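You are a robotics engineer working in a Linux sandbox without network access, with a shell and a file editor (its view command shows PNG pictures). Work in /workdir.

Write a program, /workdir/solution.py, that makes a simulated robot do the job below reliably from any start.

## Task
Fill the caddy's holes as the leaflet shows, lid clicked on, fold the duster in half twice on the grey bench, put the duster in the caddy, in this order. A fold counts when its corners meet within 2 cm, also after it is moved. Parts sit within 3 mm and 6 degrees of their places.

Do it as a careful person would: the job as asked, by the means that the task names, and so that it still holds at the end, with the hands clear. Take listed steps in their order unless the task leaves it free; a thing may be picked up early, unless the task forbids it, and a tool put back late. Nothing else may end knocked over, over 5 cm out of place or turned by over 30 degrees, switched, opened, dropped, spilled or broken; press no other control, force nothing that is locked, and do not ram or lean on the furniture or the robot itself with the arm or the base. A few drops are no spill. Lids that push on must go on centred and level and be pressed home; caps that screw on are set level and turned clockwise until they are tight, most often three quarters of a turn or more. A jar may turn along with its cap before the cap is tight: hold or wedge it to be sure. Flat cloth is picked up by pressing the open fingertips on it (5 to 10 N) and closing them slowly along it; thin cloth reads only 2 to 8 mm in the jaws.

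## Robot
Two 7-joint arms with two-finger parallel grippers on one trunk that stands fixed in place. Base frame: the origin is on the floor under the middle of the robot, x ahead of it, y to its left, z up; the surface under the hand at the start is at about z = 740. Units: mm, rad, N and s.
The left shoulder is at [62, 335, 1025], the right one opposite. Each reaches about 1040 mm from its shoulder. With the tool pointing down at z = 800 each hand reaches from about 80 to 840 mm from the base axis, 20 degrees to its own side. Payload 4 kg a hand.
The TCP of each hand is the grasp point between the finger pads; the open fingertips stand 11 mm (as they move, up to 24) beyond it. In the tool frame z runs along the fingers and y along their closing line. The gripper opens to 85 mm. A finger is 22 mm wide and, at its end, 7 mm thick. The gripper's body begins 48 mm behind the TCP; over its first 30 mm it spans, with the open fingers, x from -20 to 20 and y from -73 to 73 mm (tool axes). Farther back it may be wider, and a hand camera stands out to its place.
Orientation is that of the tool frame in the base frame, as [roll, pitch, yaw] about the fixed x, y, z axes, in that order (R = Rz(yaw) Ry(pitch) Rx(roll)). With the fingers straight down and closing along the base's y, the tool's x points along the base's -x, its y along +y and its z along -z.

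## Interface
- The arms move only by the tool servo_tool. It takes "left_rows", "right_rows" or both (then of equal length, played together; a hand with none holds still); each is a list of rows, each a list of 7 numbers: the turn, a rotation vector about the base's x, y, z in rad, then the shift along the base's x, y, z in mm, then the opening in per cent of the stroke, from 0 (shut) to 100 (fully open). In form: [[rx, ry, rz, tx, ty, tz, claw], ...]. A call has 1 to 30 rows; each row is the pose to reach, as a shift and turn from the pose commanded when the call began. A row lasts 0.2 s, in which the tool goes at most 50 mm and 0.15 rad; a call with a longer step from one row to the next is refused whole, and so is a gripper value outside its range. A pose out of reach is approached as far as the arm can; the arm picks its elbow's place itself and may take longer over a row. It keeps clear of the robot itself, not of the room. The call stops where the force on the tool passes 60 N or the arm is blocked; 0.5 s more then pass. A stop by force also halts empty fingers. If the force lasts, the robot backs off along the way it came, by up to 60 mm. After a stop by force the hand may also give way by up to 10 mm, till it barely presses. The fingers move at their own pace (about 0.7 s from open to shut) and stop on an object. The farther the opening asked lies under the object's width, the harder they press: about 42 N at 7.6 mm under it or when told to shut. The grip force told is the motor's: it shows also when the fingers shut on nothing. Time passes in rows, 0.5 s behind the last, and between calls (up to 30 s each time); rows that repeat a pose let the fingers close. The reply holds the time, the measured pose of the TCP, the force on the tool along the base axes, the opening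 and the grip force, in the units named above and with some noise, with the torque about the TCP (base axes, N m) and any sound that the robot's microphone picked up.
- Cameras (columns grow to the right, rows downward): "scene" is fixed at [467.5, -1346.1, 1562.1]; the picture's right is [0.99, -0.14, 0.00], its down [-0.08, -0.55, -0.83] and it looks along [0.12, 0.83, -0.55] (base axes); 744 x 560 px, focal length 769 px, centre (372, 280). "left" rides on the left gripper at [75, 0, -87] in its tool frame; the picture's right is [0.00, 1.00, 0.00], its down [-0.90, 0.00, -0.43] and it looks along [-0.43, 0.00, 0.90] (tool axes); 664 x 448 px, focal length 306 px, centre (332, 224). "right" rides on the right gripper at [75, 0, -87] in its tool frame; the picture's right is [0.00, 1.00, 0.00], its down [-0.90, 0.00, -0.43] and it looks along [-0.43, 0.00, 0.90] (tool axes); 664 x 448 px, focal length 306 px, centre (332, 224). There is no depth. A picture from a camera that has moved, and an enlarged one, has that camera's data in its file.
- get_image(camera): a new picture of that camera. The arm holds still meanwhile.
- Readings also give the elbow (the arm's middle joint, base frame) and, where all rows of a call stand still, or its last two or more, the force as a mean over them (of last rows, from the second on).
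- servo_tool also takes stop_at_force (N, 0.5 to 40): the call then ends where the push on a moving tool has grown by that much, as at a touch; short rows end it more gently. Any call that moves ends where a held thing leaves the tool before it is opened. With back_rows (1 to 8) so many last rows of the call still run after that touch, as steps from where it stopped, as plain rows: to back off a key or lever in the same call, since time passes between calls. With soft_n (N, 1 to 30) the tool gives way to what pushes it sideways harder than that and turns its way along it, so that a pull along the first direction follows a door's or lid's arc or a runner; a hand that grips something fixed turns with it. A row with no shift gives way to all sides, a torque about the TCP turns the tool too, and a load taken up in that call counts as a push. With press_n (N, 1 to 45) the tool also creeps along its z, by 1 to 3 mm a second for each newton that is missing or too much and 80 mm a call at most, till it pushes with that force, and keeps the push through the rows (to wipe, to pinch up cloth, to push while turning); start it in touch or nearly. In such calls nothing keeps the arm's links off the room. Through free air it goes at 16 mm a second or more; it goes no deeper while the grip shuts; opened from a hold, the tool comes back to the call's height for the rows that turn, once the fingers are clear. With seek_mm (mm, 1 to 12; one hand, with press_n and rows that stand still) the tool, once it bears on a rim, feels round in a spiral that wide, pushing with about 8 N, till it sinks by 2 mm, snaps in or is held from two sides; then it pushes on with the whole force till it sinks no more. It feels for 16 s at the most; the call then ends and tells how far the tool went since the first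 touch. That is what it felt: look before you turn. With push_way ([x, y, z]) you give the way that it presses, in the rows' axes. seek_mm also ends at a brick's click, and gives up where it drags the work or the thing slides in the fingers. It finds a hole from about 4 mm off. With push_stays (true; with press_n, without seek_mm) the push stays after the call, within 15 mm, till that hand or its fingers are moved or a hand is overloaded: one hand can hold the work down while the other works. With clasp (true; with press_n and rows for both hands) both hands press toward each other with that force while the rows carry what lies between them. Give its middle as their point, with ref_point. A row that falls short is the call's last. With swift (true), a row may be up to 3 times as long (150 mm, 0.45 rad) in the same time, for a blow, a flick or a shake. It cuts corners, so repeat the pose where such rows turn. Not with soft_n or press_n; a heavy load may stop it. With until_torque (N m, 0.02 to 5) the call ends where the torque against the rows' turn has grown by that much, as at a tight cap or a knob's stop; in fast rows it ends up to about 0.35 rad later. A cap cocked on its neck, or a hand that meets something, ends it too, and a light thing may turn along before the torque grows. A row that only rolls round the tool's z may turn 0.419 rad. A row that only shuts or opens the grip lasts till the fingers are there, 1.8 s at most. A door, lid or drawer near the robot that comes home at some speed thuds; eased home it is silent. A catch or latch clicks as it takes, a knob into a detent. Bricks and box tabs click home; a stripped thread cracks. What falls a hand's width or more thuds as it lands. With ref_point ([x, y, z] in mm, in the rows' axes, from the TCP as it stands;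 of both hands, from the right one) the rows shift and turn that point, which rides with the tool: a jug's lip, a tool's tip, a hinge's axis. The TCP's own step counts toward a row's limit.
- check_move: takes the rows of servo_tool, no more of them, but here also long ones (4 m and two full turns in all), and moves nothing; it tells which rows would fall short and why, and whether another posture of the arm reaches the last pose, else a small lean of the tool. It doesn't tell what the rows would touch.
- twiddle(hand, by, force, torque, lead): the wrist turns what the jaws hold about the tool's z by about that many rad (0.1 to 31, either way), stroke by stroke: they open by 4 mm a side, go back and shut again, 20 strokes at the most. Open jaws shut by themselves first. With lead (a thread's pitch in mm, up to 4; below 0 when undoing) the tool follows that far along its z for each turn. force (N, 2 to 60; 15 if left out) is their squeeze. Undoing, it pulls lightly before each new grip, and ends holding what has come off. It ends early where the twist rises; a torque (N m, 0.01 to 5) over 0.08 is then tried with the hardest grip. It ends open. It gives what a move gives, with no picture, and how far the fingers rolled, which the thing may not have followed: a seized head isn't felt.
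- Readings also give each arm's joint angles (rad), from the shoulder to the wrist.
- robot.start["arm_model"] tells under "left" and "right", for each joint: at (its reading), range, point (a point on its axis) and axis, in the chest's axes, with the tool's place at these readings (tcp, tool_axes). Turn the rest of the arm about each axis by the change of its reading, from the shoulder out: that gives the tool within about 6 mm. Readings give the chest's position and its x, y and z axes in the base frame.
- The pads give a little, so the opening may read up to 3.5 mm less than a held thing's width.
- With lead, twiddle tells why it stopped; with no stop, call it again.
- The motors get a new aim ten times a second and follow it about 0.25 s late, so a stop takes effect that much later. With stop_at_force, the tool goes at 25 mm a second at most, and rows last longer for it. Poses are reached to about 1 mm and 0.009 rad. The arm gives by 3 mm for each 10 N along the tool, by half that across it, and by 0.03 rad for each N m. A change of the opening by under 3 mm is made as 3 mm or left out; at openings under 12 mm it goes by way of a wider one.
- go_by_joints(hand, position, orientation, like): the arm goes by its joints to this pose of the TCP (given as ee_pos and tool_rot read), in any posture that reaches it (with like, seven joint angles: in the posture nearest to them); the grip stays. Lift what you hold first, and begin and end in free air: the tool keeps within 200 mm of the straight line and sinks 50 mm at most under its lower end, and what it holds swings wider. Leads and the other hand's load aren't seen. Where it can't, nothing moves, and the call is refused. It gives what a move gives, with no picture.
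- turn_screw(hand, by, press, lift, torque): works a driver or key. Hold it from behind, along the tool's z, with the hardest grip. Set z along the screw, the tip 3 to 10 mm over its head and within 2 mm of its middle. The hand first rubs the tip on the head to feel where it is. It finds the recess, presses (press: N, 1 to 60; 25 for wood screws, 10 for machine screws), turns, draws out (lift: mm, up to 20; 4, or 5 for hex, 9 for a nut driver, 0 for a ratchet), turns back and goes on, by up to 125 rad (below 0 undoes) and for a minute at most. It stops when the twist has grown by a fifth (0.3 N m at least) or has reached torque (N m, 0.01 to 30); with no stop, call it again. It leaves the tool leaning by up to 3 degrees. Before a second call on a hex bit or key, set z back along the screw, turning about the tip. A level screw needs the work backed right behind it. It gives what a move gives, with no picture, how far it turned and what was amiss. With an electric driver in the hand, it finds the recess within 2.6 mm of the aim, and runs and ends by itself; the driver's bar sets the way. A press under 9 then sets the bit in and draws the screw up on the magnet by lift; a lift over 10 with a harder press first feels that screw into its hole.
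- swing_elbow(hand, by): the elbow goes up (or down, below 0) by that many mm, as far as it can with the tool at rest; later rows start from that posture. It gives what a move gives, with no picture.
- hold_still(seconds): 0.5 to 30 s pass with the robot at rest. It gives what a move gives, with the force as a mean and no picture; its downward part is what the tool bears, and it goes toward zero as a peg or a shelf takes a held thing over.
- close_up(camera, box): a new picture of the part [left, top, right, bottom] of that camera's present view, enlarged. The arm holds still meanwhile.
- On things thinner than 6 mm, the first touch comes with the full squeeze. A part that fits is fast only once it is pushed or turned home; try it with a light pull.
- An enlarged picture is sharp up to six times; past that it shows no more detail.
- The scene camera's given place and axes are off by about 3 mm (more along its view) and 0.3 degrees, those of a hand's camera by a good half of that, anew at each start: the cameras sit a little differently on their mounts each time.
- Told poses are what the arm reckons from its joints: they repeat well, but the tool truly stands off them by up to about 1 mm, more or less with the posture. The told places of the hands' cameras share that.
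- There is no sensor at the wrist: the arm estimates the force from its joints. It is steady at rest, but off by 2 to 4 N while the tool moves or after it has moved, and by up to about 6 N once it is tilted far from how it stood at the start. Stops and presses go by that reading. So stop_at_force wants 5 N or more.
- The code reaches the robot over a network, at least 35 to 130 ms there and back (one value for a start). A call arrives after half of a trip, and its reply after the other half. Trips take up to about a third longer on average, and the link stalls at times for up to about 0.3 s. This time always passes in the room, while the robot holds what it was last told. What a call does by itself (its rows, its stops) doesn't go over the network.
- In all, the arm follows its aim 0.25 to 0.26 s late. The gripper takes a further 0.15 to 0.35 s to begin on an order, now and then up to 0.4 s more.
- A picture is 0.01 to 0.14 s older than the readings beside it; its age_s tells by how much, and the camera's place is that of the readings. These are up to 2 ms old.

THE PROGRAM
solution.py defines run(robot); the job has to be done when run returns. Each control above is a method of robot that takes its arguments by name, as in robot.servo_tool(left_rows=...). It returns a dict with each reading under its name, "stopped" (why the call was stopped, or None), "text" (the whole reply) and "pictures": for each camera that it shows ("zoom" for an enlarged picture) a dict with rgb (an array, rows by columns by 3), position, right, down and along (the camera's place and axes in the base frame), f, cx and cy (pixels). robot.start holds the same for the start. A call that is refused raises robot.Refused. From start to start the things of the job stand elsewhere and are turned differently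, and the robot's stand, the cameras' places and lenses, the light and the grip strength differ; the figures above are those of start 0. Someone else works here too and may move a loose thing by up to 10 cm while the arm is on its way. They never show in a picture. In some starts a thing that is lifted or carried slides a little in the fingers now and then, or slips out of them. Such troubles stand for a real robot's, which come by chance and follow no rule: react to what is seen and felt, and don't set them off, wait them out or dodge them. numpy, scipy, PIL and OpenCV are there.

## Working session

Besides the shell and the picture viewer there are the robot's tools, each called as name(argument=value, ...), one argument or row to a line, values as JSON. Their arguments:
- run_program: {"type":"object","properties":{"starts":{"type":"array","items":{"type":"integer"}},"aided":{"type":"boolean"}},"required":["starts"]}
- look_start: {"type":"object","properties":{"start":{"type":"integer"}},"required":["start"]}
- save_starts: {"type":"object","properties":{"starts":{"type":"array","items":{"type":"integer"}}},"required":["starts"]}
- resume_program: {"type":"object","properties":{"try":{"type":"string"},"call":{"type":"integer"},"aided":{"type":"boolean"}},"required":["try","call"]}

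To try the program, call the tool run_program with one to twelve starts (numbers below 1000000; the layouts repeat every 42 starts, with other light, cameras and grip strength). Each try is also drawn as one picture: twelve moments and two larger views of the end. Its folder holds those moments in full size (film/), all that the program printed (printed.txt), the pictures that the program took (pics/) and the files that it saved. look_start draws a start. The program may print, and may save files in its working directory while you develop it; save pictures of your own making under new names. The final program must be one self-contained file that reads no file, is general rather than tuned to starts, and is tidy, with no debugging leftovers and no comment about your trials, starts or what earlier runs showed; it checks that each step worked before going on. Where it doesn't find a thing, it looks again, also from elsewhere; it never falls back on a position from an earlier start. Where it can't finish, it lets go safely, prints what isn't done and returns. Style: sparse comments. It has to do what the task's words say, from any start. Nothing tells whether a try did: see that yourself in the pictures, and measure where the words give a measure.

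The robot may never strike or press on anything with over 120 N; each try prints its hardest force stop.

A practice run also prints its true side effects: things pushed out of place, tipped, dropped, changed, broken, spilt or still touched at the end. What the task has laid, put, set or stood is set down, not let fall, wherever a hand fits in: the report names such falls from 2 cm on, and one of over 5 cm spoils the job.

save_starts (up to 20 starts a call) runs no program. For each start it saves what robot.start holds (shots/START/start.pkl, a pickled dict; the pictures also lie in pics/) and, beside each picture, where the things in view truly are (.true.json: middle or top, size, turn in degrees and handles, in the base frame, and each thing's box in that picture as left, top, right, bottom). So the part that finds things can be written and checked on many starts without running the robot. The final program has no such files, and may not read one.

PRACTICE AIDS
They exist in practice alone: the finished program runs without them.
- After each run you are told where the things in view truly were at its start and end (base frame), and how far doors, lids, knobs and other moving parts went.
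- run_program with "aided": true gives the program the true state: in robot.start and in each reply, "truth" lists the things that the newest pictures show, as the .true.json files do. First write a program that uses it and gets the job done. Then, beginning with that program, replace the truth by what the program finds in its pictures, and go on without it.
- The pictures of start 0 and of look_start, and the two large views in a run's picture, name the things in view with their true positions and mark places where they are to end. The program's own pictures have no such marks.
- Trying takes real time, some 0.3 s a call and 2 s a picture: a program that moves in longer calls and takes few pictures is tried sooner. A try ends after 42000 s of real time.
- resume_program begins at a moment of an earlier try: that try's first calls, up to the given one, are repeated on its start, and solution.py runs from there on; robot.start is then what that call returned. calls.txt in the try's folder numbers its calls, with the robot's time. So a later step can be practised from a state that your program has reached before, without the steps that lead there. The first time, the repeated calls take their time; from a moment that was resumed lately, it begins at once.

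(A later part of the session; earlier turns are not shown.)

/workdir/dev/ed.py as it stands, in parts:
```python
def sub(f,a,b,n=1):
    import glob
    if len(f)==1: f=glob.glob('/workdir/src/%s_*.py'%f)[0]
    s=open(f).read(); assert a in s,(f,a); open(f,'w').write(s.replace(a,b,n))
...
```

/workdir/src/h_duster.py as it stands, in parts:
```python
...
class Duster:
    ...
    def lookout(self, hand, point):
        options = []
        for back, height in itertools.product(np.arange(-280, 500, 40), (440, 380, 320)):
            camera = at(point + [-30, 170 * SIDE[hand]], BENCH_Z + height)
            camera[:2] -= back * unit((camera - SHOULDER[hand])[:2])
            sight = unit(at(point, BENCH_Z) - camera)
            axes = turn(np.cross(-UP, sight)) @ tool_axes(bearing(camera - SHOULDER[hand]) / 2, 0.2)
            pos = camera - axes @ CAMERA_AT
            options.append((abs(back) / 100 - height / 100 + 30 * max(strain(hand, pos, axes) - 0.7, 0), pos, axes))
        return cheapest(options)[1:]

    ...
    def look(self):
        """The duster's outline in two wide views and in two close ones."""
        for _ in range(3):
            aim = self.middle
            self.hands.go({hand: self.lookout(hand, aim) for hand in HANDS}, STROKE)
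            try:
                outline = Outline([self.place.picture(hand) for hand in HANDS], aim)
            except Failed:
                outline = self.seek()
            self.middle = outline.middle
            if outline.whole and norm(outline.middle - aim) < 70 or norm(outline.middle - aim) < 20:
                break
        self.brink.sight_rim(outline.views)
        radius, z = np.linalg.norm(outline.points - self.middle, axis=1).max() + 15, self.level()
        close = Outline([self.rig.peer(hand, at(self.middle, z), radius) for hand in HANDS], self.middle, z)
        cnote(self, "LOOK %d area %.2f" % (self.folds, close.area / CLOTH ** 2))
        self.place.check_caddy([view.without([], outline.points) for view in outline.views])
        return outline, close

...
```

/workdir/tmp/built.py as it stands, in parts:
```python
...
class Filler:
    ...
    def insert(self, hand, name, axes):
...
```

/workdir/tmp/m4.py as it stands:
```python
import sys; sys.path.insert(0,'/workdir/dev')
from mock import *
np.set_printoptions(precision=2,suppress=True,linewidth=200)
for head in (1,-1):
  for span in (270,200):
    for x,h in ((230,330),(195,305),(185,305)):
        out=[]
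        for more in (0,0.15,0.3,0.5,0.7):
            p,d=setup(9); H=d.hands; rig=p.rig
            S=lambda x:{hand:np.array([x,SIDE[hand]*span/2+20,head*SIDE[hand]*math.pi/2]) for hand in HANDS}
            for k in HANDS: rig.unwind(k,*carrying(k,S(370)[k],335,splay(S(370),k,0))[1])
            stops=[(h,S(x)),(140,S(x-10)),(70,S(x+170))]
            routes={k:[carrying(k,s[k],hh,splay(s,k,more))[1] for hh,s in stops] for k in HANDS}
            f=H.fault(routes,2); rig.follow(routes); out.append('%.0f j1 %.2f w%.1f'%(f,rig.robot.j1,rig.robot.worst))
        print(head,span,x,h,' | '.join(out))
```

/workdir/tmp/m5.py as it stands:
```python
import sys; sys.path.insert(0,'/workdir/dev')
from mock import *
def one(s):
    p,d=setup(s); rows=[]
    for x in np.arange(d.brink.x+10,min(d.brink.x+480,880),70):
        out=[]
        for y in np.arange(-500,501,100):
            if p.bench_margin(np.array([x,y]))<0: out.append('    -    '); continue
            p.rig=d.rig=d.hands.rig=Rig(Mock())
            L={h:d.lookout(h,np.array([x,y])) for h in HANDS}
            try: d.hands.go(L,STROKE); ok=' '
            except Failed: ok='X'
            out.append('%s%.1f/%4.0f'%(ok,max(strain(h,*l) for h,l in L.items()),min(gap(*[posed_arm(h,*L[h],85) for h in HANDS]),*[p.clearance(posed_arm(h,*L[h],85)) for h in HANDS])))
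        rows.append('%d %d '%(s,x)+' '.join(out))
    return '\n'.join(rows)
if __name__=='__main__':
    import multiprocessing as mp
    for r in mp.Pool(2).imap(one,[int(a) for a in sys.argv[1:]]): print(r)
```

```bash
cd /workdir && cat src/c_world.py
```

```text
SIZES = {"can": (26.0, 42.0), "lid": (27.0, 11.0), "stick": (13.0, 56.0), "bar": (16.0, 62.0), "brush": (12.0, 83.0)}
# For each part: its width in the jaws, the height on it that is gripped, and how far the fingertips pass that.
GRIPS = {"can": (52.0, 30.0, 8.5), "lid": (53.5, 6.5, 4.2), "stick": (26.0, 40.0, 14.0),
         "bar": (24.0, 43.0, 15.0), "brush": (20.0, 39.0, 14.0)}
PARK = {hand: (np.array([385.0, 510.0 * SIDE[hand], 950.0]), tool_axes(0.0)) for hand in HANDS}


def nearer_hand(point):
    return "left" if point[1] > 0 else "right"


def hand_balls(width):
    """Balls (x, y, z, radius) that fill a hand, in its tool frame; the first sixteen are the pads."""
    half, tip = width / 2, fingertip(width)
    finger = [(x, half + 3, tip - z, 5) for x in (-6, 6) for z in (5, 14, 23, 32)]
    links = [(0, half + 7, tip - 26, 9), (0, 46, -78, 21), (0, 15, -68, 20), (55, 28, -148, 24)]
    links += [ball for x in (-6, 6) for ball in ((x, half + 18, tip - 50, 14), (x, half / 2 + 36, -56, 15))]
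    body = [(80, 0, -97, 23), (-42, 0, -95, 24), (0, 0, -310, 56)] + [(0, 0, -z, 43) for z in range(118, 300, 32)]
    mirrored = [[(x, y * side, z, r) for x, y, z, r in balls for side in (1, -1)] for balls in (finger, links)]
    return np.array(mirrored[0] + mirrored[1] + body, float)


def placed(balls, pos, axes):
    return np.c_[pos + balls[:, :3] @ axes.T, balls[:, 3]]


def forearm_balls(hand, joints):
    points = chain(hand, joints)[0]
    return np.c_[np.linspace(points[5], points[3], 6), np.linspace(55, 70, 6)]


def box_distance(*overhangs):
    overhangs = np.stack(np.broadcast_arrays(*overhangs))
    return np.linalg.norm(np.maximum(overhangs, 0), axis=0) + np.minimum(overhangs.max(0), 0)


def into(frame, points):
    """The two level coordinates of points in a frame given as x, y and yaw."""
    off = np.asarray(points)[..., :2] - frame[:2]
    return off @ way(frame[2]), off @ across(way(frame[2]))


def out_of(frame, points):
    points = np.array(points, float)
    points[..., :2] = frame[:2] + points[..., :2] @ np.array([way(frame[2]), across(way(frame[2]))])
    return points


def part_hull(name, origin, axes, margin=2.0):
    radius, height = SIZES[name]
    return origin + np.array([at((radius + margin) * way(a), z) for a in np.arange(0, 6.28, 0.4)
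                              for z in (-margin, height + margin)]) @ axes.T


def part_balls(name, origin, axes):
    radius, height = SIZES[name]
    if name in ("can", "lid"):
        balls = [(*(radius - 5) * way(a), z, 5) for a in np.arange(0, 6.28, 0.785) for z in (5, height - 5)]
    else:
        balls = [(0, 0, z, radius) for z in np.linspace(radius, height - radius, 4)]
    return placed(np.array(balls, float), origin, axes)


def is_lying(axes):
    return abs(axes[2, 2]) < 0.5


def resting(name, ground, lying):
    """Makes rows of x, y and yaw into poses of a part that stands, or lies with its top towards yaw."""
    width, height, _ = GRIPS[name]
    if lying:
        return standing(lambda rows: ground(rows) + width / 2, turn([0, math.pi / 2, 0]), height * UP)
    return standing(ground)


def pose_of(poses, row):
    origins, axes = poses(np.array([row], float))
    return origins[0], axes[0]


def row_of(name, origin, axes):
    return at(origin + GRIPS[name][1] * axes[:, 2], bearing(axes[:, 2 if is_lying(axes) else 0]))


class Workplace:
    """What stands where, and how the hands get about among it."""

    def __init__(self, rig):
        self.rig = rig
        self.bench = self.caddy = self.leaflet = None
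        self.parts = {}
        self.heap = np.zeros((0, 2))

    def bench_margin(self, points):
        u, v = into(self.bench, points)
        return np.minimum(BENCH_HALF[0] - np.abs(u), BENCH_HALF[1] - np.abs(v))

    def ground(self, points):
        """The height that a thing at these places rests on."""
        u, v = into(self.caddy, points)
        return np.where((np.abs(u) < 113) & (np.abs(v) < 155), np.where(v < -71, BLOCK_TOP, CADDY_FLOOR), BENCH_Z)

    def caddy_distance(self, points):
        u, v = into(self.caddy, points)
        tray = np.maximum(np.abs(u), np.abs(v - TRAY_MIDDLE[1]))
        return np.minimum(box_distance(np.abs(u) - 113, np.abs(v + 113) - 42, points[..., 2] - BLOCK_TOP),
                          box_distance(np.abs(tray - 109) - 4, points[..., 2] - TRAY_TOP))

    def leaflet_distance(self, points):
        u, v = into(self.leaflet, points)
        height = points[..., 2] - BENCH_Z
        return box_distance(np.abs(u) - 214, np.max([0.5 * height - 0.866 * (v + 104), height - 270, v - 100], 0))

    def room_on_bench(self, points):
        """How far these places on the bench are from its edges, the caddy and the leaflet."""
        u, v = into(self.caddy, points)
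        p, q = into(self.leaflet, points)
        return np.min([self.bench_margin(points), box_distance(np.abs(u) - 113, np.abs(v) - 155),
                       box_distance(np.abs(p) - 214, np.maximum(-104 - q, q - 400))], 0)

    def arm_balls(self, hand):
        rig = self.rig
        return np.r_[placed(hand_balls(rig.width(hand)), rig.pos(hand), rig.axes(hand)), forearm_balls(hand, rig.joints(hand))]

    def distances(self, points, skip=()):
        """How far these points are from anything but the bench, the duster and the skipped things."""
        u, v = into(self.bench, points)
        distances = [self.leaflet_distance(points), BENCH_HALF[0] + 50 - u, BENCH_HALF[1] + 180 - v]
        if "caddy" not in skip and self.caddy is not None:
            distances.append(self.caddy_distance(points))
        for name, (origin, axes) in self.parts.items():
            if name not in skip:
                radius, height = SIZES[name]
                x, y, z = ((points - origin) @ axes).T
                distances.append(box_distance(np.hypot(x, y) - radius, np.abs(z - height / 2) - height / 2))
        return np.min(distances, 0)

    def clearance(self, balls, skip=(), others=None):
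        """The least of those distances for these balls, also from other balls."""
        points = balls[:, :3]
        distances = self.distances(points, skip)
        if others is not None:
            distances = np.minimum(distances, (np.linalg.norm(points[:, None] - others[:, :3], axis=2) - others[:, 3]).min(1) - 25)
        return float((distances - balls[:, 3]).min())

    def heap_distance(self, balls):
        if not len(self.heap):
            return 999.0
        level = np.linalg.norm(balls[:, None, :2] - self.heap, axis=2).min(1)
        return float((box_distance(level - 4, balls[:, 2] - BENCH_Z - 60) - balls[:, 3]).min())

    def route(self, hand, pos, axes, balls, loaded):
        """The fault and the waypoints of the best way to a pose; a load stays low, over the bench and beside the duster."""
        rig = self.rig
        start, others = rig.pos(hand), self.arm_balls(OTHER[hand])

        def room(pose):
            now = placed(balls, *pose)
            return min(self.clearance(now, others=others), self.heap_distance(now) + 10)

        def ease(joints):
            return min(self.clearance(forearm_balls(hand, joints), others=others) - 10, 60 * (1.25 - joint_strain(joints)))

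        def footing(pose):
            below = at(pose[0] + 20 * pose[1][:, 2], BENCH_Z)
            return min(self.bench_margin(below), self.heap_distance(np.array([[*below, 0]])))

        ends = (start, rig.axes(hand)), (pos, axes)
        wanted = min(12.0 if loaded else 18.0, min(map(room, ends)) - 1)
        sure, easy = min(40.0, min(map(footing, ends)) - 1), min(0.0, ease(rig.joints(hand)) - 3)
        halfway, half_turned = next(rig.legs(hand, [(pos, axes)]))[0](0.5)
        outward = unit((halfway - SHOULDER[hand])[:2])
        upright = tool_axes(split_axes(half_turned)[0])
        best = math.inf, None
        for height, (radius, turned) in itertools.product(
                (0, 860, 915, 970, 1050), ((0, None), (520, half_turned), (400, half_turned), (630, half_turned), (520, upright))):
            goals = [(at(start, height), None)] * bool(height > start[2] + 5)
            if radius:
                goals.append((at(SHOULDER[hand][:2] + radius * outward, max(height, halfway[2])), turned))
            goals += [(at(pos, height), axes)] * bool(height > pos[2] + 5) + [(pos, axes)]
            poses = rig.poses_along(hand, goals)
            fault = max(0, wanted - min(map(room, poses)))
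            if loaded:
                fault += max(0, sure - min(map(footing, poses))) / 20
            if fault < best[0] - 0.1:
                fault += max(0, easy - min(map(ease, rehearse(hand, rig.joints(hand), poses))))
            if fault < best[0] - 0.1:
                best = fault, goals
            if fault < 0.1:
                break
        return best

    def travel(self, hand, pos, axes, claw=None, load=None):
        """Brings a hand through free air to a pose; load is balls in its tool frame."""
        rig = self.rig
        loaded = load is not None
        balls = np.concatenate([hand_balls(max(rig.width(hand), claw or 0))] + [load] * loaded)
        if rig.is_at(hand, pos, axes, 1.0) and claw in (None, rig.claw[hand]):
            return
        for attempt in range(3):
            if attempt == 2 and not loaded:
                self.unwind(hand)
            self.straighten(hand, 40 if attempt == 0 else 2)
            fault, goals = self.route(hand, pos, axes, balls, loaded)
            fault > 4 and note("ROUTE fault", hand, attempt, float(fault), pos, rig.joints(hand))
            if fault > (4, 8, 16)[attempt]:
                continue
            held = rig.width(hand)
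            rig.follow({hand: goals}, {hand: claw}, 140 if loaded else 185)
            if loaded and rig.width(hand) < (held - 2.5 if held > 10 else 0.5):
                raise Failed("the load left the fingers")
            if rig.is_at(hand, pos, axes):
                return
        raise Failed(f"the {hand} hand did not reach its place")

    def straighten(self, hand, sag):
        """Brings an arm's elbow back up if it has sunk by more than sag."""
        rig = self.rig
        top = chain(hand, plain_posture(hand, rig.pos(hand), rig.axes(hand)))[0][3, 2]
        sunk = top - chain(hand, rig.joints(hand))[0][3, 2]
        if sunk > sag:
            with contextlib.suppress(Failed):
                rig.call("swing_elbow", hand=hand, by=float(sunk))

    def unwind(self, hand):
        """Lifts an empty hand well clear and brings its arm back into the plain posture."""
        rig, pos, home = self.rig, self.rig.pos(hand), np.array([460.0, 310.0 * SIDE[hand], 1060.0])
        rig.follow({hand: [(at(pos, max(pos[2], 890)), None), (at((2 * pos + home) / 3, 1020), None)]})
        with contextlib.suppress(Failed):
            rig.unwind(hand, home, tool_axes(0.0))

    def park(self, hand):
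        if norm(self.rig.pos(hand) - PARK[hand][0]) > 10:
            self.travel(hand, *PARK[hand], claw=STROKE)

    def unload(self, hand):
        """Lowers what a hand holds till it touches, and lets go of it there."""
        rig = self.rig
        if rig.is_loaded(hand):
            rig.move(hand, at(rig.pos(hand), BENCH_Z + 20), speed=25, stop_at_force=8)
            rig.jaws({hand: min(rig.width(hand) + 12, STROKE)}, 3)
            rig.shift(hand, 90 * UP)

    def viewpoint(self, hand, point, height, unlike, slant):
        """A pose from which a hand's camera looks down on a point at a slant, away from the given camera places."""
        outward = bearing(point - SHOULDER[hand])
        now = split_axes(self.rig.axes(hand))[0]
        others, balls = self.arm_balls(OTHER[hand]), hand_balls(STROKE)
        best = None
        for swing, pitch, scale in itertools.product(np.arange(-2.4, 2.5, 0.4), (-0.25, 0, 0.2, 0.45, 0.7), (1, 0.75)):
            axes = tool_axes(outward + swing, pitch)
            sight = axes @ CAMERA_AXES @ [0, -0.27, 1]
            camera = point + sight * scale * height / sight[2]
            pos = camera - axes @ CAMERA_AT
            effort = strain(hand, pos, axes)
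            cost = effort + 20 * max(effort - 0.9, 0) + (4 + 20 * norm(slant)) * norm(sight[:2] - slant) ** 2 + 3 * (1 - scale)
            cost += 0.2 * abs(wrap(outward + swing - now)) + sum(max(0, 3 - norm(camera - u) / 50) for u in unlike)
            if best is None or cost < best[0]:
                cost += max(0, 25 - self.clearance(placed(balls, pos, axes), others=others))
            if best is None or cost < best[0]:
                best = cost, pos, axes
        return best[1:]

    def overlook(self, point, height=420.0, unlike=(), slant=(0, 0)):
        point = at(point, BENCH_Z)
        hand = nearer_hand(point)
        if abs(self.rig.pos(OTHER[hand])[1] - point[1]) < 330:
            self.park(OTHER[hand])
        self.travel(hand, *self.viewpoint(hand, point, height, unlike, slant), claw=STROKE)
        return self.picture(hand)

    def picture(self, camera):
        view = self.rig.look(camera)
        view.balance(self.rig.cast.get(camera), self.bench_box())
        corners = lattice(*[(-0.9, 0.9)] * 3)
        balls = np.concatenate([self.arm_balls(hand) for hand in HANDS if hand != camera])
        return view.without([ball[:3] + ball[3] * corners for ball in balls])

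    def bench_box(self):
        return self.bench[:2] - BENCH_HALF, self.bench[:2] + [60, BENCH_HALF[1]]

    def survey(self):
        """Finds the bench, the leaflet and the caddy, and returns views of the bench."""
        rig = self.rig
        first = [rig.view_of(camera, rig.robot.start["pictures"][camera]) for camera in HANDS]
        views = []
        for x, y in ((530, 330), (560, 170), (500, 450)):
            rig.follow({hand: [(at((x, y * SIDE[hand]), 1075), tool_axes(0.0, 0.15))] for hand in HANDS})
            views += [rig.look(hand) for hand in HANDS]
            wide = first + views + [rig.look("scene")]
            if self.find_furniture(wide[:-1], wide[-1]):
                break
        else:
            raise Failed("the bench and the leaflet were not found")
        for view in wide:
            view.balance(None, self.bench_box())
        for hand, view in zip(HANDS, views[-2:]):
            rig.cast[hand] = view.cast
            rig.mount[hand] = mount_offset([view, rig.peer(hand, rig.pos(hand), 45)], rig.width(hand))
        rig.cast["scene"] = wide[-1].cast
        views += [self.overlook(self.bench[:2] + [-170, y]) for y in (380, -40)]
        if not self.find_caddy(wide + views[-2:]):
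            self.seek_caddy()
        self.find_heap(views)
        return views

    def find_furniture(self, hand_views, scene_view):
        views = hand_views + [scene_view]
        rows = lattice(np.arange(450, 1000, 7), np.arange(-550, 550, 7), [0])
        x = search(bench_shape(), views, standing(), rows, (1, 1, 0), 5, 2)[0][0]
        rows = lattice([x], np.arange(-550, 550, 1.5), [0])
        ends = np.prod([bench_end_shape(side).score(hand_views, *standing()(rows), 2.5) for side in (1, -1)], 0) ** 0.5
        self.bench, bench_score = refine(bench_shape(), views, standing(), rows[ends.argmax()], (1, 1, 0.001), 3, 2)
        rows = lattice(np.arange(0, 320, 20), np.arange(-440, 440, 20), np.arange(-2.17, -0.9, 0.12)) + self.bench
        self.leaflet, leaflet_score = search(leaflet_shape(), views, standing(), rows, (1, 1, 0.005), 10, 2)
        note("furniture", self.bench, bench_score, ends.max(), self.leaflet, leaflet_score)
        return min(bench_score, ends.max()) > 0.25 and leaflet_score > 0.24

    def find_caddy(self, views):
        rows = lattice(np.arange(-270, 220, 16), np.arange(-540, 540, 16), np.arange(0, 6.28, 0.175)) + self.bench
        found, score = search(caddy_shape(), views, standing(), rows, (1, 1, 0.008), 8, 1.5)
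        note("caddy", found, score)
        if score > 0.35:
            self.set_caddy(found)
        return score > 0.35

    def seek_caddy(self):
        places = [self.bench[:2] + [-120, y] for y in (-330, -100, 150, 400)]
        for place in places if self.caddy is None else [self.caddy[:2]] + places:
            if self.find_caddy([self.overlook(place)]):
                return
        raise Failed("the caddy was not found")

    def check_caddy(self, views):
        """Looks for the caddy anew unless these views show it where it was."""
        found, score = refine(caddy_shape(), views, standing(), self.caddy, (1, 1, 0.008), 3, 1.5)
        if score < 0.3 or norm((found - self.caddy) * [1, 1, 150]) > 13:
            note("CADDY MOVED?", found, self.caddy, score)
            with contextlib.suppress(Failed):
                self.seek_caddy()

    def set_caddy(self, frame):
        """Takes the caddy's new place, with the parts that are in it."""
        for name, (origin, axes) in self.parts.items():
            u, v = into(self.caddy, origin)
            if abs(u) < 113 and abs(v) < 155:
                self.parts[name] = out_of(frame, [u, v, origin[2]]), turn((frame[2] - self.caddy[2]) * UP) @ axes
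        self.caddy = np.array(frame[:3])

    def find_heap(self, views):
        places = out_of(self.bench, lattice(np.arange(-380, 300, 6), np.arange(-640, 640, 6), [BENCH_Z + 14]))
        seen = sum(view.shows(places).astype(int) for view in views)
        yellow = sum(sample(view.yellow() * view.open, view.project(places)) for view in views)
        self.heap = places[(yellow > 0.6 * seen) & (seen > 0), :2]

    def hulls(self, but=()):
        """Points round the leaflet and round each known part."""
        board = [leaflet_point(x, rise) for x in (-218, 218) for rise in (-0.03, 1.02)] + [(218, 104, 0), (-218, 104, 0)]
        parts = [part_hull(name, *pose) for name, pose in self.parts.items() if name not in but]
        return [out_of(self.leaflet, np.add(board, BENCH_Z * UP))] + parts

    def spot_part(self, name, views, places, doubted, lying=False):
        """The score and the pose of the best match of a part round these places, where no part but a doubted one is."""
        yaws = np.arange(0, 6.28, 0.314) if lying else (0, 0.52, 1.05) if name == "bar" else (0,)
        middles, rows = np.c_[places[:, :2], self.ground(places) + 10], np.zeros((0, 3))
        for yaw in yaws:
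            reach = at(lying * SIZES[name][1] / 4 * way(yaw), 0)
            free = np.minimum(self.distances(middles + reach, doubted), self.distances(middles - reach, doubted)) > -5
            rows = np.r_[rows, middles[free] * [1, 1, 0] + yaw * UP]
        if not len(rows):
            raise Failed(f"there is no room for the {name} here")
        poses, spin = resting(name, self.ground, lying), 0.04 if lying else 0.07 * (name == "bar")
        views = [view.without(self.hulls(doubted), self.heap) for view in views]

        def trust(row):
            return 1 if self.clearance(part_balls(name, *pose_of(poses, row)), doubted) > -14 else 0.6

        row, score = search(SHAPES[name], views, poses, rows, (1, 1, spin), 3, 1.2, 3 + 3 * lying, trust)
        note("spot", name, lying, row, score)
        return score, pose_of(poses, row)

    def find_parts(self, views):
        places = out_of(self.bench, lattice(np.arange(-345, 260, 4), np.arange(-605, 605, 4)))
        places = places[self.room_on_bench(places) > 5]
        views = [view.without([out_of(self.caddy, lattice((-115, 115), (-157, 157), (BENCH_Z, TRAY_TOP)))]) for view in views]
        readings = []
        for tins in itertools.permutations(("can", "lid")):
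            self.parts, total = {}, 0.0
            for name in ("bar", *tins, "stick", "brush"):
                score, pose = self.spot_part(name, views, places, [name])
                if score > 0.33:
                    self.parts[name], total = pose, total + score
            readings.append((total, self.parts))
        self.parts = max(readings, key=lambda reading: reading[0])[1]

    def seek_part(self, name, near, empty):
        """Looks for a part, standing or lying, first near a place and then all over, but not at the empty spots."""
        middles = [self.bench[:2] + [x, y] for x in (-200, 20) for y in (0, 380, -380)]
        middles = middles if near is None else [near[:2]] + middles
        for doubted, middle in itertools.product(([name], PARTS[PARTS.index(name):]), middles):
            with contextlib.suppress(Failed):
                views = [self.overlook(middle, 360)]
                views.append(self.overlook(middle, 360, [views[0].origin]))
                places = at(middle, BENCH_Z + 15) + lattice(np.arange(-220, 221, 4), np.arange(-240, 241, 4), [0])
                pixels = np.array([view.project(places) for view in views])
                inside = np.all((pixels > 35) & (pixels < views[0].size - 35), 2).any(0) & (self.bench_margin(places) > 8)
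                for spot in empty:
                    inside &= np.linalg.norm(places[:, :2] - spot, axis=1) > 14
                rests = (False,) if name == "lid" else (False, True)
                matches = [self.spot_part(name, views, places[inside], doubted, lying) for lying in rests]
                score, pose = max(matches, key=lambda match: match[0])
                if score > 0.33 and all(norm(row_of(name, *pose)[:2] - spot) > 8 for spot in empty):
                    for other in doubted:
                        if other in self.parts and norm(self.parts[other][0] - pose[0]) < 22:
                            del self.parts[other]
                    self.parts[name] = pose
                    return True
        return False
```

```bash
cd /workdir && cat dev/ed.py dev/mock.py tmp/m1.py && python3 - <<'E'
import sys; sys.path.insert(0,'dev')
from ed import *
sub('h','''        options = []
        for back, height in itertools.product(np.arange(-280, 500, 40), (440, 380, 320)):
            camera = at(point + [-30, 170 * SIDE[hand]], BENCH_Z + height)''','''        options = []
        for back, height in itertools.product(np.arange(-280, 500, 40), (440, 380, 320)):
            camera = at(np.clip(point, (375, -450), (2000, 400)) + [-30, 170 * SIDE[hand]], BENCH_Z + height)''')
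E
python3 tmp/m5.py 9 2 0
```

```text
def sub(f,a,b,n=1):
    import glob
    if len(f)==1: f=glob.glob('/workdir/src/%s_*.py'%f)[0]
    s=open(f).read(); assert a in s,(f,a); open(f,'w').write(s.replace(a,b,n))
def between(f,a,b,new):
    import glob
    if len(f)==1: f=glob.glob('/workdir/src/%s_*.py'%f)[0]
    s=open(f).read(); i=s.index(a); j=s.index(b,i) if b else len(s); open(f,'w').write(s[:i]+new+s[j:])
import os; os.environ['OPENBLAS_NUM_THREADS']='1'
import sys; sys.path.insert(0,'/workdir/dev')
import env
from env import *
LOG=[]
def _note(*a): LOG.append(' '.join('%.2f'%x if isinstance(x,float) else str(x) for x in a))
env.note=_note; env.dev_say=env.dev_passes=env.cnote=env.zoom_scene=env.tipinfo=lambda *a:None
Rig.call=env._call0
class Mock:
    class Refused(Exception): pass
    def __init__(s):
        s.j={h:plain_posture(h,*PARK[h]) for h in HANDS}; s.w={h:85. for h in HANDS}; s.t=0; s.start=s.state(); s.worst=0; s.gap=999
    def state(s):
        d={'stopped':None,'clock':s.t,'text':''}
        for h in HANDS:
            _,_,p,R=chain(h,s.j[h]); d.update({h+'_ee_pos':p,h+'_tool_rot':Rotation.from_matrix(R).as_euler('xyz'),h+'_width':s.w[h],h+'_ft_force':[0,0,0],h+'_joint angles':s.j[h]})
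        u=unit(d['right_ee_pos']-d['left_ee_pos']); d['left_ft_force']=3*u; d['right_ft_force']=-3*u
        return d
    def servo_tool(s,**a):
        for h in HANDS:
            if h+'_rows' in a:
                _,_,p,R=chain(h,s.j[h]); rows=np.array(a[h+'_rows']); n=len(rows)
                assert np.linalg.norm(np.diff(np.r_[np.zeros((1,3)),rows[:,3:6]],axis=0),axis=1).max()<=50
                js=rehearse(h,s.j[h],[(p+r[3:6],turn(r[:3])@R) for r in rows]); s.j[h]=js[-1]; s.w[h]=max(2,rows[-1,6]*.85); w,k=max((joint_strain(np.r_[j[:5],max(abs(j[5]),.3),j[6]]),k) for k,j in enumerate(js)); s.worst=max(s.worst,w)
                mast=min(np.linalg.norm(forearm_balls(h,j)[:,:2],axis=1).min() for j in js); sing=min(abs(j[5]) for j in js); s.j1=min(getattr(s,'j1',9),min(j[1] for j in js))
                if w>1.35 or mast<93 or sing<0.12:
                    import traceback; st=[f'{f.name}:{f.lineno}' for f in traceback.extract_stack() if 'g_brink' in f.filename or 'h_duster' in f.filename][-2:]
                    LOG.append(f'HARD {h[0]} {w:.1f} m{mast:.0f} s{sing:.2f} {k}/{n} {js[k]} '+' '.join(st))
        s.t+=.5+.2*n
        return s.state()
    def swing_elbow(s,hand,by): s.j[hand]=plain_posture(hand,*chain(hand,s.j[hand])[2:]); return s.state()
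    def go_by_joints(s,hand,like,**k): s.j[hand]=np.array(like); return s.state()
def outline_of(poly):
    o=Outline.__new__(Outline); P=np.array(list(poly)+[poly[0]],float)[:,:2]
    if cv2.contourArea(P.astype(np.float32),True)<0: P=P[::-1]
    run=np.r_[0,np.cumsum(np.linalg.norm(np.diff(P,axis=0),axis=1))]
    o.points=np.stack([np.interp(np.arange(0,run[-1],2),run,a) for a in P.T],1)
    m=cv2.moments(o.points.astype(np.float32)); o.area=m['m00']; o.middle=np.array([m['m10'],m['m01']])/o.area; o.whole=True; o.lies_open=o.area>.52*312**2
    def tip(i):
        (_,b,_),(_,a,_)=o.arm(i,-4,-44),o.arm(i,4,44); ang=(bearing(b)-bearing(a))%(2*math.pi)
        return Tip(o.points[i],bearing(-a-b),1+2*abs(ang-math.pi/2),i)
    o.tip=tip; o.spill=lambda i:1; o.crease=lambda *a:.2
    return o
def rect(f,a,b): return out_of(f,[(a,b),(-a,b),(-a,-b),(a,-b)])
def setup(s):
    k=s//42; s%=42
    p=layout(s); k and nudge(p,k*42+s); p.rig=Rig(Mock()); p.heap=np.array(p.box)[:,:2]; d=Duster(p); p.heap=np.zeros((0,2)); LOG.clear(); p.seek_caddy=p.picture=lambda *a:None; p.find_caddy=lambda v:True; return p,d
def nudge(p,seed):
    r=np.random.default_rng(seed); old=p.caddy
    while True:
        c=old+at(r.uniform(60,100)*way(r.uniform(0.5,2.6)),r.uniform(-.3,.3)); K=out_of(c,lattice((-113,0,113),(-155,0,155)))
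        if p.bench_margin(K).min()>5 and p.leaflet_distance(np.c_[K,np.full(9,750)]).min()>5: return p.set_caddy(c)
        if r.random()<.01: return
import sys; sys.path.insert(0,'/workdir/dev')
from mock import *
import time
env.dev_glance=env.dev_held=lambda *a:None
BX=[0]
class FO:
    def __init__(s,p): s.points=np.array([[BX[0]-24,p[1]+k] for k in range(-60,60,4)])
    def corner(s,c,w): return c[:2]
    def dog_ears(s,c): return EARS
EARS=[]
def one(s):
    t0=time.time(); p,d=setup(s); stage='lay'; t1=time.time()-t0; b=d.brink; r=p.rig.robot; W=[]; J=[]
    BX[0]=b.x; b.sight=lambda h,p,*a:FO(p)
    def nx(): W.append(r.worst); r.worst=0; J.append(getattr(r,'j1',9)); r.j1=9; d.hands.go({hand: d.lookout(hand, d.middle) for hand in HANDS}, STROKE)
    EARS.clear()
    try:
        o=outline_of(rect(d.square,156,156)); d.middle=d.square[:2]; nx(); tri=outline_of(out_of(d.far_edge,[(20,220),(-200,0),(20,-220)])); rope=outline_of(rect(d.far_edge,30,150)); lone=lambda:outline_of(out_of(d.diagonal(d.hands.shut()[0]),[(30,0),(-300,60),(-380,0),(-300,-60)])); kite=lambda:outline_of(out_of(d.far_edge,[(20,140*SIDE[d.hands.shut()[0]]),(-255,110*SIDE[d.hands.shut()[0]]),(-200,-20*SIDE[d.hands.shut()[0]]),(20,-50*SIDE[d.hands.shut()[0]])])); nar=outline_of(rect(ahead(d.far_edge,-120),137,137)); Q=[rope,lone,kite,nar,o]; env.Outline=lambda *a:Q.pop(0)() if callable(Q[0]) else Q.pop(0); d.hands.stretch=lambda m:(330 if len(Q)>3 else 260); d.lay_out(o); assert len(Q)==1,len(Q); stage='narrow'; nx(); d.open_out(nar,nar); assert d.narrowed; nx(); stage='turn'; tall=outline_of(rect(d.square+[20,0,0],156,137)); n0=len(LOG); d.open_out(tall,tall); assert not Q,len(Q); TP=[l.split('|')[1][:22]+l[7:13] for l in LOG[n0:] if l.startswith('PASS')]; nx()
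        stage='ear'; EARS.append(1); d.open_out(o,o); EARS.clear(); nx(); stage='nip'
        for c in corners_of(ahead(d.square,-HALF+30)+[0,0,math.pi],300): d.hands.nip(c+QUARTER); nx()
        stage='fold1'; d.open_out(o,o); assert d.folds; stage='fold2'; nx()
        d.fold_again({h:d.middle+[-156,78*SIDE[h]] for h in HANDS},312); stage='stow'; nx()
        b.sight=lambda h,p,*a:FO(p); d.stow(np.array([b.x+165,b.narrow.y+78*np.sign(d.open_way),d.open_way])); stage='ok %s'%TP; nx()
    except (Failed,AssertionError) as e: import traceback; stage+=' '+' '.join('%s:%d'%(f.name,f.lineno) for f in traceback.extract_tb(e.__traceback__)[2:])+str([l for l in LOG if l[:6]=='X fold'][-1:])+' '+' | '.join([l for l in LOG if 'FAULT' in l or 'ROUTE' in l][-2:])
    X=[l[7:] for l in LOG if l.startswith('X')][1:]
    L=lambda l:'%.1f y%d t%.2f s%s'%(l.cost,l.y,l.tilt,','.join('%.2f'%a[1,2] for a in l.upright.values()))
    return '%d E%d y%d %s %s w%s'%(s,b.x,b.narrow.y,'j1 %.2f:%d'%(min(J[1:]+[9]),np.argmin(J[1:]+[9])),stage,np.array(W[1:]))+''.join('@  '+l for l in LOG if l.startswith('HARD') and len(sys.argv)>1)
if __name__=='__main__':
    import multiprocessing as mp
    for r in mp.Pool(2).imap(one,[int(a) for a in sys.argv[1:]] or range(42)): print('\n'.join(' '.join(l.split())[:260] for l in r.split('@')))
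9 225  0.3/ 182  0.7/ 183  0.2/ 237  0.2/ 204  0.3/ 136  0.0/  90  0.3/ 136  0.2/ 204  0.2/ 149  0.7/ 108  0.3/ 114
9 295  0.6/ 178  0.1/ 211  0.3/ 232  0.4/ 200  0.7/ 132  0.4/  87  0.7/ 132  0.4/ 200  0.3/ 147  0.1/  73  0.6/ 114
9 365  0.1/ 191  0.4/ 203  0.7/ 228  0.7/ 195  0.2/ 105  0.0/  49  0.2/ 105  0.7/ 195  0.7/ 148  0.4/  74  0.1/  77
9 435  0.3/ 173  0.7/ 174  0.0/ 221  0.1/ 190  0.2/ 130  0.0/  93  0.2/ 130  0.1/ 190  0.0/ 151  0.7/ 107  0.3/ 114
9 505  0.0/ 171  0.0/ 172  0.0/ 191  0.6/ 183  0.1/ 153  0.7/ 152  0.1/ 153  0.6/ 183  0.0/ 172  0.0/ 102  0.3/ 143
9 575  0.5/ 169  0.2/ 170  0.0/ 170  0.4/ 171  0.6/ 173  0.4/ 173  0.6/ 173  0.4/ 171  0.0/ 170  0.2/  99  0.0/ 139
9 645  0.4/ 197  0.1/ 197  0.0/ 169  0.0/ 169  0.0/ 170  0.0/ 171  0.0/ 170  0.0/ 169  0.0/ 169  0.1/  96  0.5/ 136
2 475  0.0/ 172  0.2/ 173  0.3/ 193  0.4/ 200  0.5/ 153  0.3/ 125  0.5/ 153  0.4/ 200  0.3/ 173  0.2/ 104  0.7/ 145
2 545  0.3/ 170  0.0/ 171  0.2/ 171  0.0/ 181  0.4/ 173  0.1/ 152  0.4/ 173  0.0/ 181  0.2/ 171  0.0/ 100  0.0/ 141
2 615  0.1/ 198  0.6/ 169  0.0/ 169  0.0/ 170  0.0/ 171  0.0/ 172  0.0/ 171  0.0/ 170  0.0/ 169  0.6/  97  0.2/ 138
2 685  0.3/ 219  0.5/ 196  0.4/ 168  0.0/ 168  0.0/ 169  0.0/ 170  0.0/ 169  0.0/ 168  0.4/ 168  0.5/  95  0.2/ 135
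2 755  0.3/ 227  0.5/ 201  0.4/ 190  0.6/ 167  0.2/ 168  0.0/ 168  0.2/ 168  0.6/ 167  0.4/ 185  0.5/ 114  0.7/ 133
2 825  0.3/ 232  0.5/ 208  0.5/ 198  0.6/ 178  0.2/ 180  0.0/ 181  0.2/ 180  0.6/ 178  0.5/ 197  0.5/ 130  0.7/ 150
0 425  0.4/ 173  0.0/ 203  0.1/ 222  0.2/ 190  0.4/ 130  0.2/  92  0.4/ 130  0.2/ 157  0.1/  51 X0.0/ -26     -    
0 495  0.0/ 171  0.0/ 172  0.1/ 191  0.2/ 199  0.3/ 153  0.0/ 126  0.3/ 153  0.2/ 165  0.1/  72  0.0/   3     -    
0 565  0.4/ 169  0.2/ 170  0.0/ 170  0.5/ 171  0.1/ 172  0.6/ 174  0.1/ 172  0.5/ 171  0.0/  90  0.2/  -1     -    
0 635  0.3/ 198  0.0/ 198  0.0/ 169  0.0/ 169  0.0/ 171  0.0/ 171  0.0/ 171  0.0/ 169  0.0/  88  0.0/  -4     -    
0 705  0.5/ 223  0.7/ 195  0.7/ 167  0.0/ 168  0.0/ 169  0.0/ 169  0.0/ 169  0.0/ 168  0.7/  86  0.7/  -6     -    
0 775  0.5/ 226  0.7/ 201  0.7/ 189  0.2/ 186  0.4/ 167  0.1/ 168  0.4/ 167  0.2/ 177  0.7/  85  0.7/  13     -    
0 845  0.5/ 231  0.7/ 207  0.7/ 197  0.3/ 195  0.5/ 179  0.3/ 180  0.5/ 179  0.3/ 182  0.7/  96  0.7/  29     -    
```

```bash
cd /workdir && python3 - <<'E'
import sys; sys.path.insert(0,'dev')
from ed import *
sub('h','''        options = []
        for back, height in itertools.product(np.arange(-280, 500, 40), (440, 380, 320)):
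            camera = at(np.clip(point, (375, -450), (2000, 400)) + [-30, 170 * SIDE[hand]], BENCH_Z + height)''','''        options, over = [], np.clip(point, (375, -450), (math.inf, min(self.place.bench[1] + BENCH_HALF[1] - 120, 400)))
        for back, height in itertools.product(np.arange(-280, 500, 40), (440, 380, 320)):
            camera = at(over + [-30, 170 * SIDE[hand]], BENCH_Z + height)''')
sub('h','''            self.hands.go({hand: self.lookout(hand, aim) for hand in HANDS}, STROKE)
            try:''','''            try:
                self.hands.go({hand: self.lookout(hand, aim) for hand in HANDS}, STROKE)
            except Failed:
                self.middle = (aim + self.square[:2]) / 2
                raise
            try:''')
E
python3 tmp/m5.py 0 17 | cut -c1-130; grep -n "BENCH_HALF =" src/*.py; python3 tmp/m4.py
```

```text
0 425  0.4/ 173  0.0/ 203  0.1/ 222  0.2/ 190  0.4/ 130  0.2/  92  0.4/ 130  0.2/ 157  0.1/  51  0.4/  15     -    
0 495  0.0/ 171  0.0/ 172  0.1/ 191  0.2/ 199  0.3/ 153  0.0/ 126  0.3/ 153  0.2/ 165  0.1/  72  0.4/  41     -    
0 565  0.4/ 169  0.2/ 170  0.0/ 170  0.5/ 171  0.1/ 172  0.6/ 174  0.1/ 172  0.5/ 171  0.0/  90  0.0/  38     -    
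0 635  0.3/ 198  0.0/ 198  0.0/ 169  0.0/ 169  0.0/ 171  0.0/ 171  0.0/ 171  0.0/ 169  0.0/  88  0.4/  35     -    
0 705  0.5/ 223  0.7/ 195  0.7/ 167  0.0/ 168  0.0/ 169  0.0/ 169  0.0/ 169  0.0/ 168  0.7/  86  0.3/  33     -    
0 775  0.5/ 226  0.7/ 201  0.7/ 189  0.2/ 186  0.4/ 167  0.1/ 168  0.4/ 167  0.2/ 177  0.7/  85  0.3/  49     -    
0 845  0.5/ 231  0.7/ 207  0.7/ 197  0.3/ 195  0.5/ 179  0.3/ 180  0.5/ 179  0.3/ 182  0.7/  96  0.4/  64     -    
17 325  0.1/ 198  0.2/ 209  0.5/ 230  0.6/ 198  0.0/ 107  0.6/  86  0.0/ 107  0.6/ 198  0.5/ 147  0.2/  73  0.0/  77
17 395  0.1/ 198  0.2/ 205  0.5/ 225  0.5/ 193  0.0/ 106  0.6/  87  0.0/ 106  0.5/ 193  0.5/ 149  0.2/  75  0.0/  78
17 465  0.0/ 172  0.3/ 173  0.5/ 193  0.5/ 201  0.7/ 153  0.4/ 124  0.7/ 153  0.5/ 201  0.5/ 173  0.3/ 105  0.0/ 114
17 535  0.2/ 170  0.0/ 171  0.4/ 171  0.1/ 181  0.5/ 173  0.2/ 152  0.5/ 173  0.1/ 181  0.4/ 171  0.0/ 101  0.0/ 141
17 605  0.1/ 199  0.5/ 169  0.0/ 169  0.0/ 170  0.1/ 172  0.0/ 172  0.1/ 172  0.0/ 170  0.0/ 169  0.5/  98  0.1/ 138
17 675  0.7/ 196  0.4/ 196  0.3/ 168  0.0/ 169  0.0/ 170  0.0/ 170  0.0/ 170  0.0/ 169  0.3/ 168  0.4/  95  0.1/ 135
17 745  0.6/ 201  0.4/ 202  0.3/ 190  0.5/ 167  0.0/ 168  0.0/ 168  0.0/ 168  0.5/ 167  0.3/ 185  0.4/ 114  0.5/ 133
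src/b_vision.py:291:BENCH_HALF = np.array([360.0, 620.0])
1 270 230 330 20 j1 0.09 w0.9 | 0 j1 0.06 w0.7 | 0 j1 0.01 w0.5 | 0 j1 -0.07 w0.4 | 0 j1 -0.10 w0.3
1 270 195 305 36 j1 0.06 w1.1 | 0 j1 0.03 w0.9 | 0 j1 -0.06 w0.7 | 0 j1 -0.15 w0.4 | 55 j1 -0.59 w2.2
1 270 185 305 41 j1 0.05 w1.1 | 0 j1 0.01 w0.9 | 0 j1 -0.08 w0.8 | 0 j1 -0.17 w0.6 | 58 j1 -0.62 w2.3
1 200 230 330 41 j1 0.09 w0.9 | 0 j1 0.06 w0.8 | 0 j1 0.00 w0.6 | 0 j1 -0.07 w0.4 | 0 j1 -0.11 w0.5
1 200 195 305 55 j1 0.06 w1.0 | 0 j1 0.03 w0.9 | 0 j1 -0.06 w0.7 | 0 j1 -0.15 w0.5 | 69 j1 -0.40 w2.5
1 200 185 305 59 j1 0.05 w1.1 | 0 j1 0.01 w1.0 | 0 j1 -0.08 w0.8 | 0 j1 -0.18 w0.7 | 74 j1 -0.42 w2.5
-1 270 230 330 20 j1 0.09 w0.1 | 0 j1 0.06 w0.0 | 0 j1 0.01 w0.0 | 0 j1 -0.07 w0.5 | 0 j1 -0.10 w0.6
-1 270 195 305 67 j1 0.11 w0.0 | 0 j1 0.03 w0.0 | 0 j1 -0.06 w0.1 | 0 j1 -0.15 w0.4 | 55 j1 -0.59 w2.2
-1 270 185 305 72 j1 0.09 w0.0 | 0 j1 0.01 w0.0 | 0 j1 -0.08 w0.2 | 0 j1 -0.17 w0.5 | 58 j1 -0.62 w2.3
-1 200 230 330 47 j1 0.09 w0.0 | 35 j1 0.06 w0.0 | 0 j1 0.00 w0.0 | 0 j1 -0.07 w0.4 | 0 j1 -0.11 w0.6
-1 200 195 305 87 j1 0.11 w0.0 | 41 j1 0.03 w0.0 | 5 j1 -0.06 w0.2 | 0 j1 -0.15 w0.6 | 69 j1 -0.40 w2.5
-1 200 185 305 91 j1 0.09 w0.0 | 42 j1 0.01 w0.1 | 9 j1 -0.08 w0.4 | 0 j1 -0.18 w0.6 | 74 j1 -0.42 w2.5
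```

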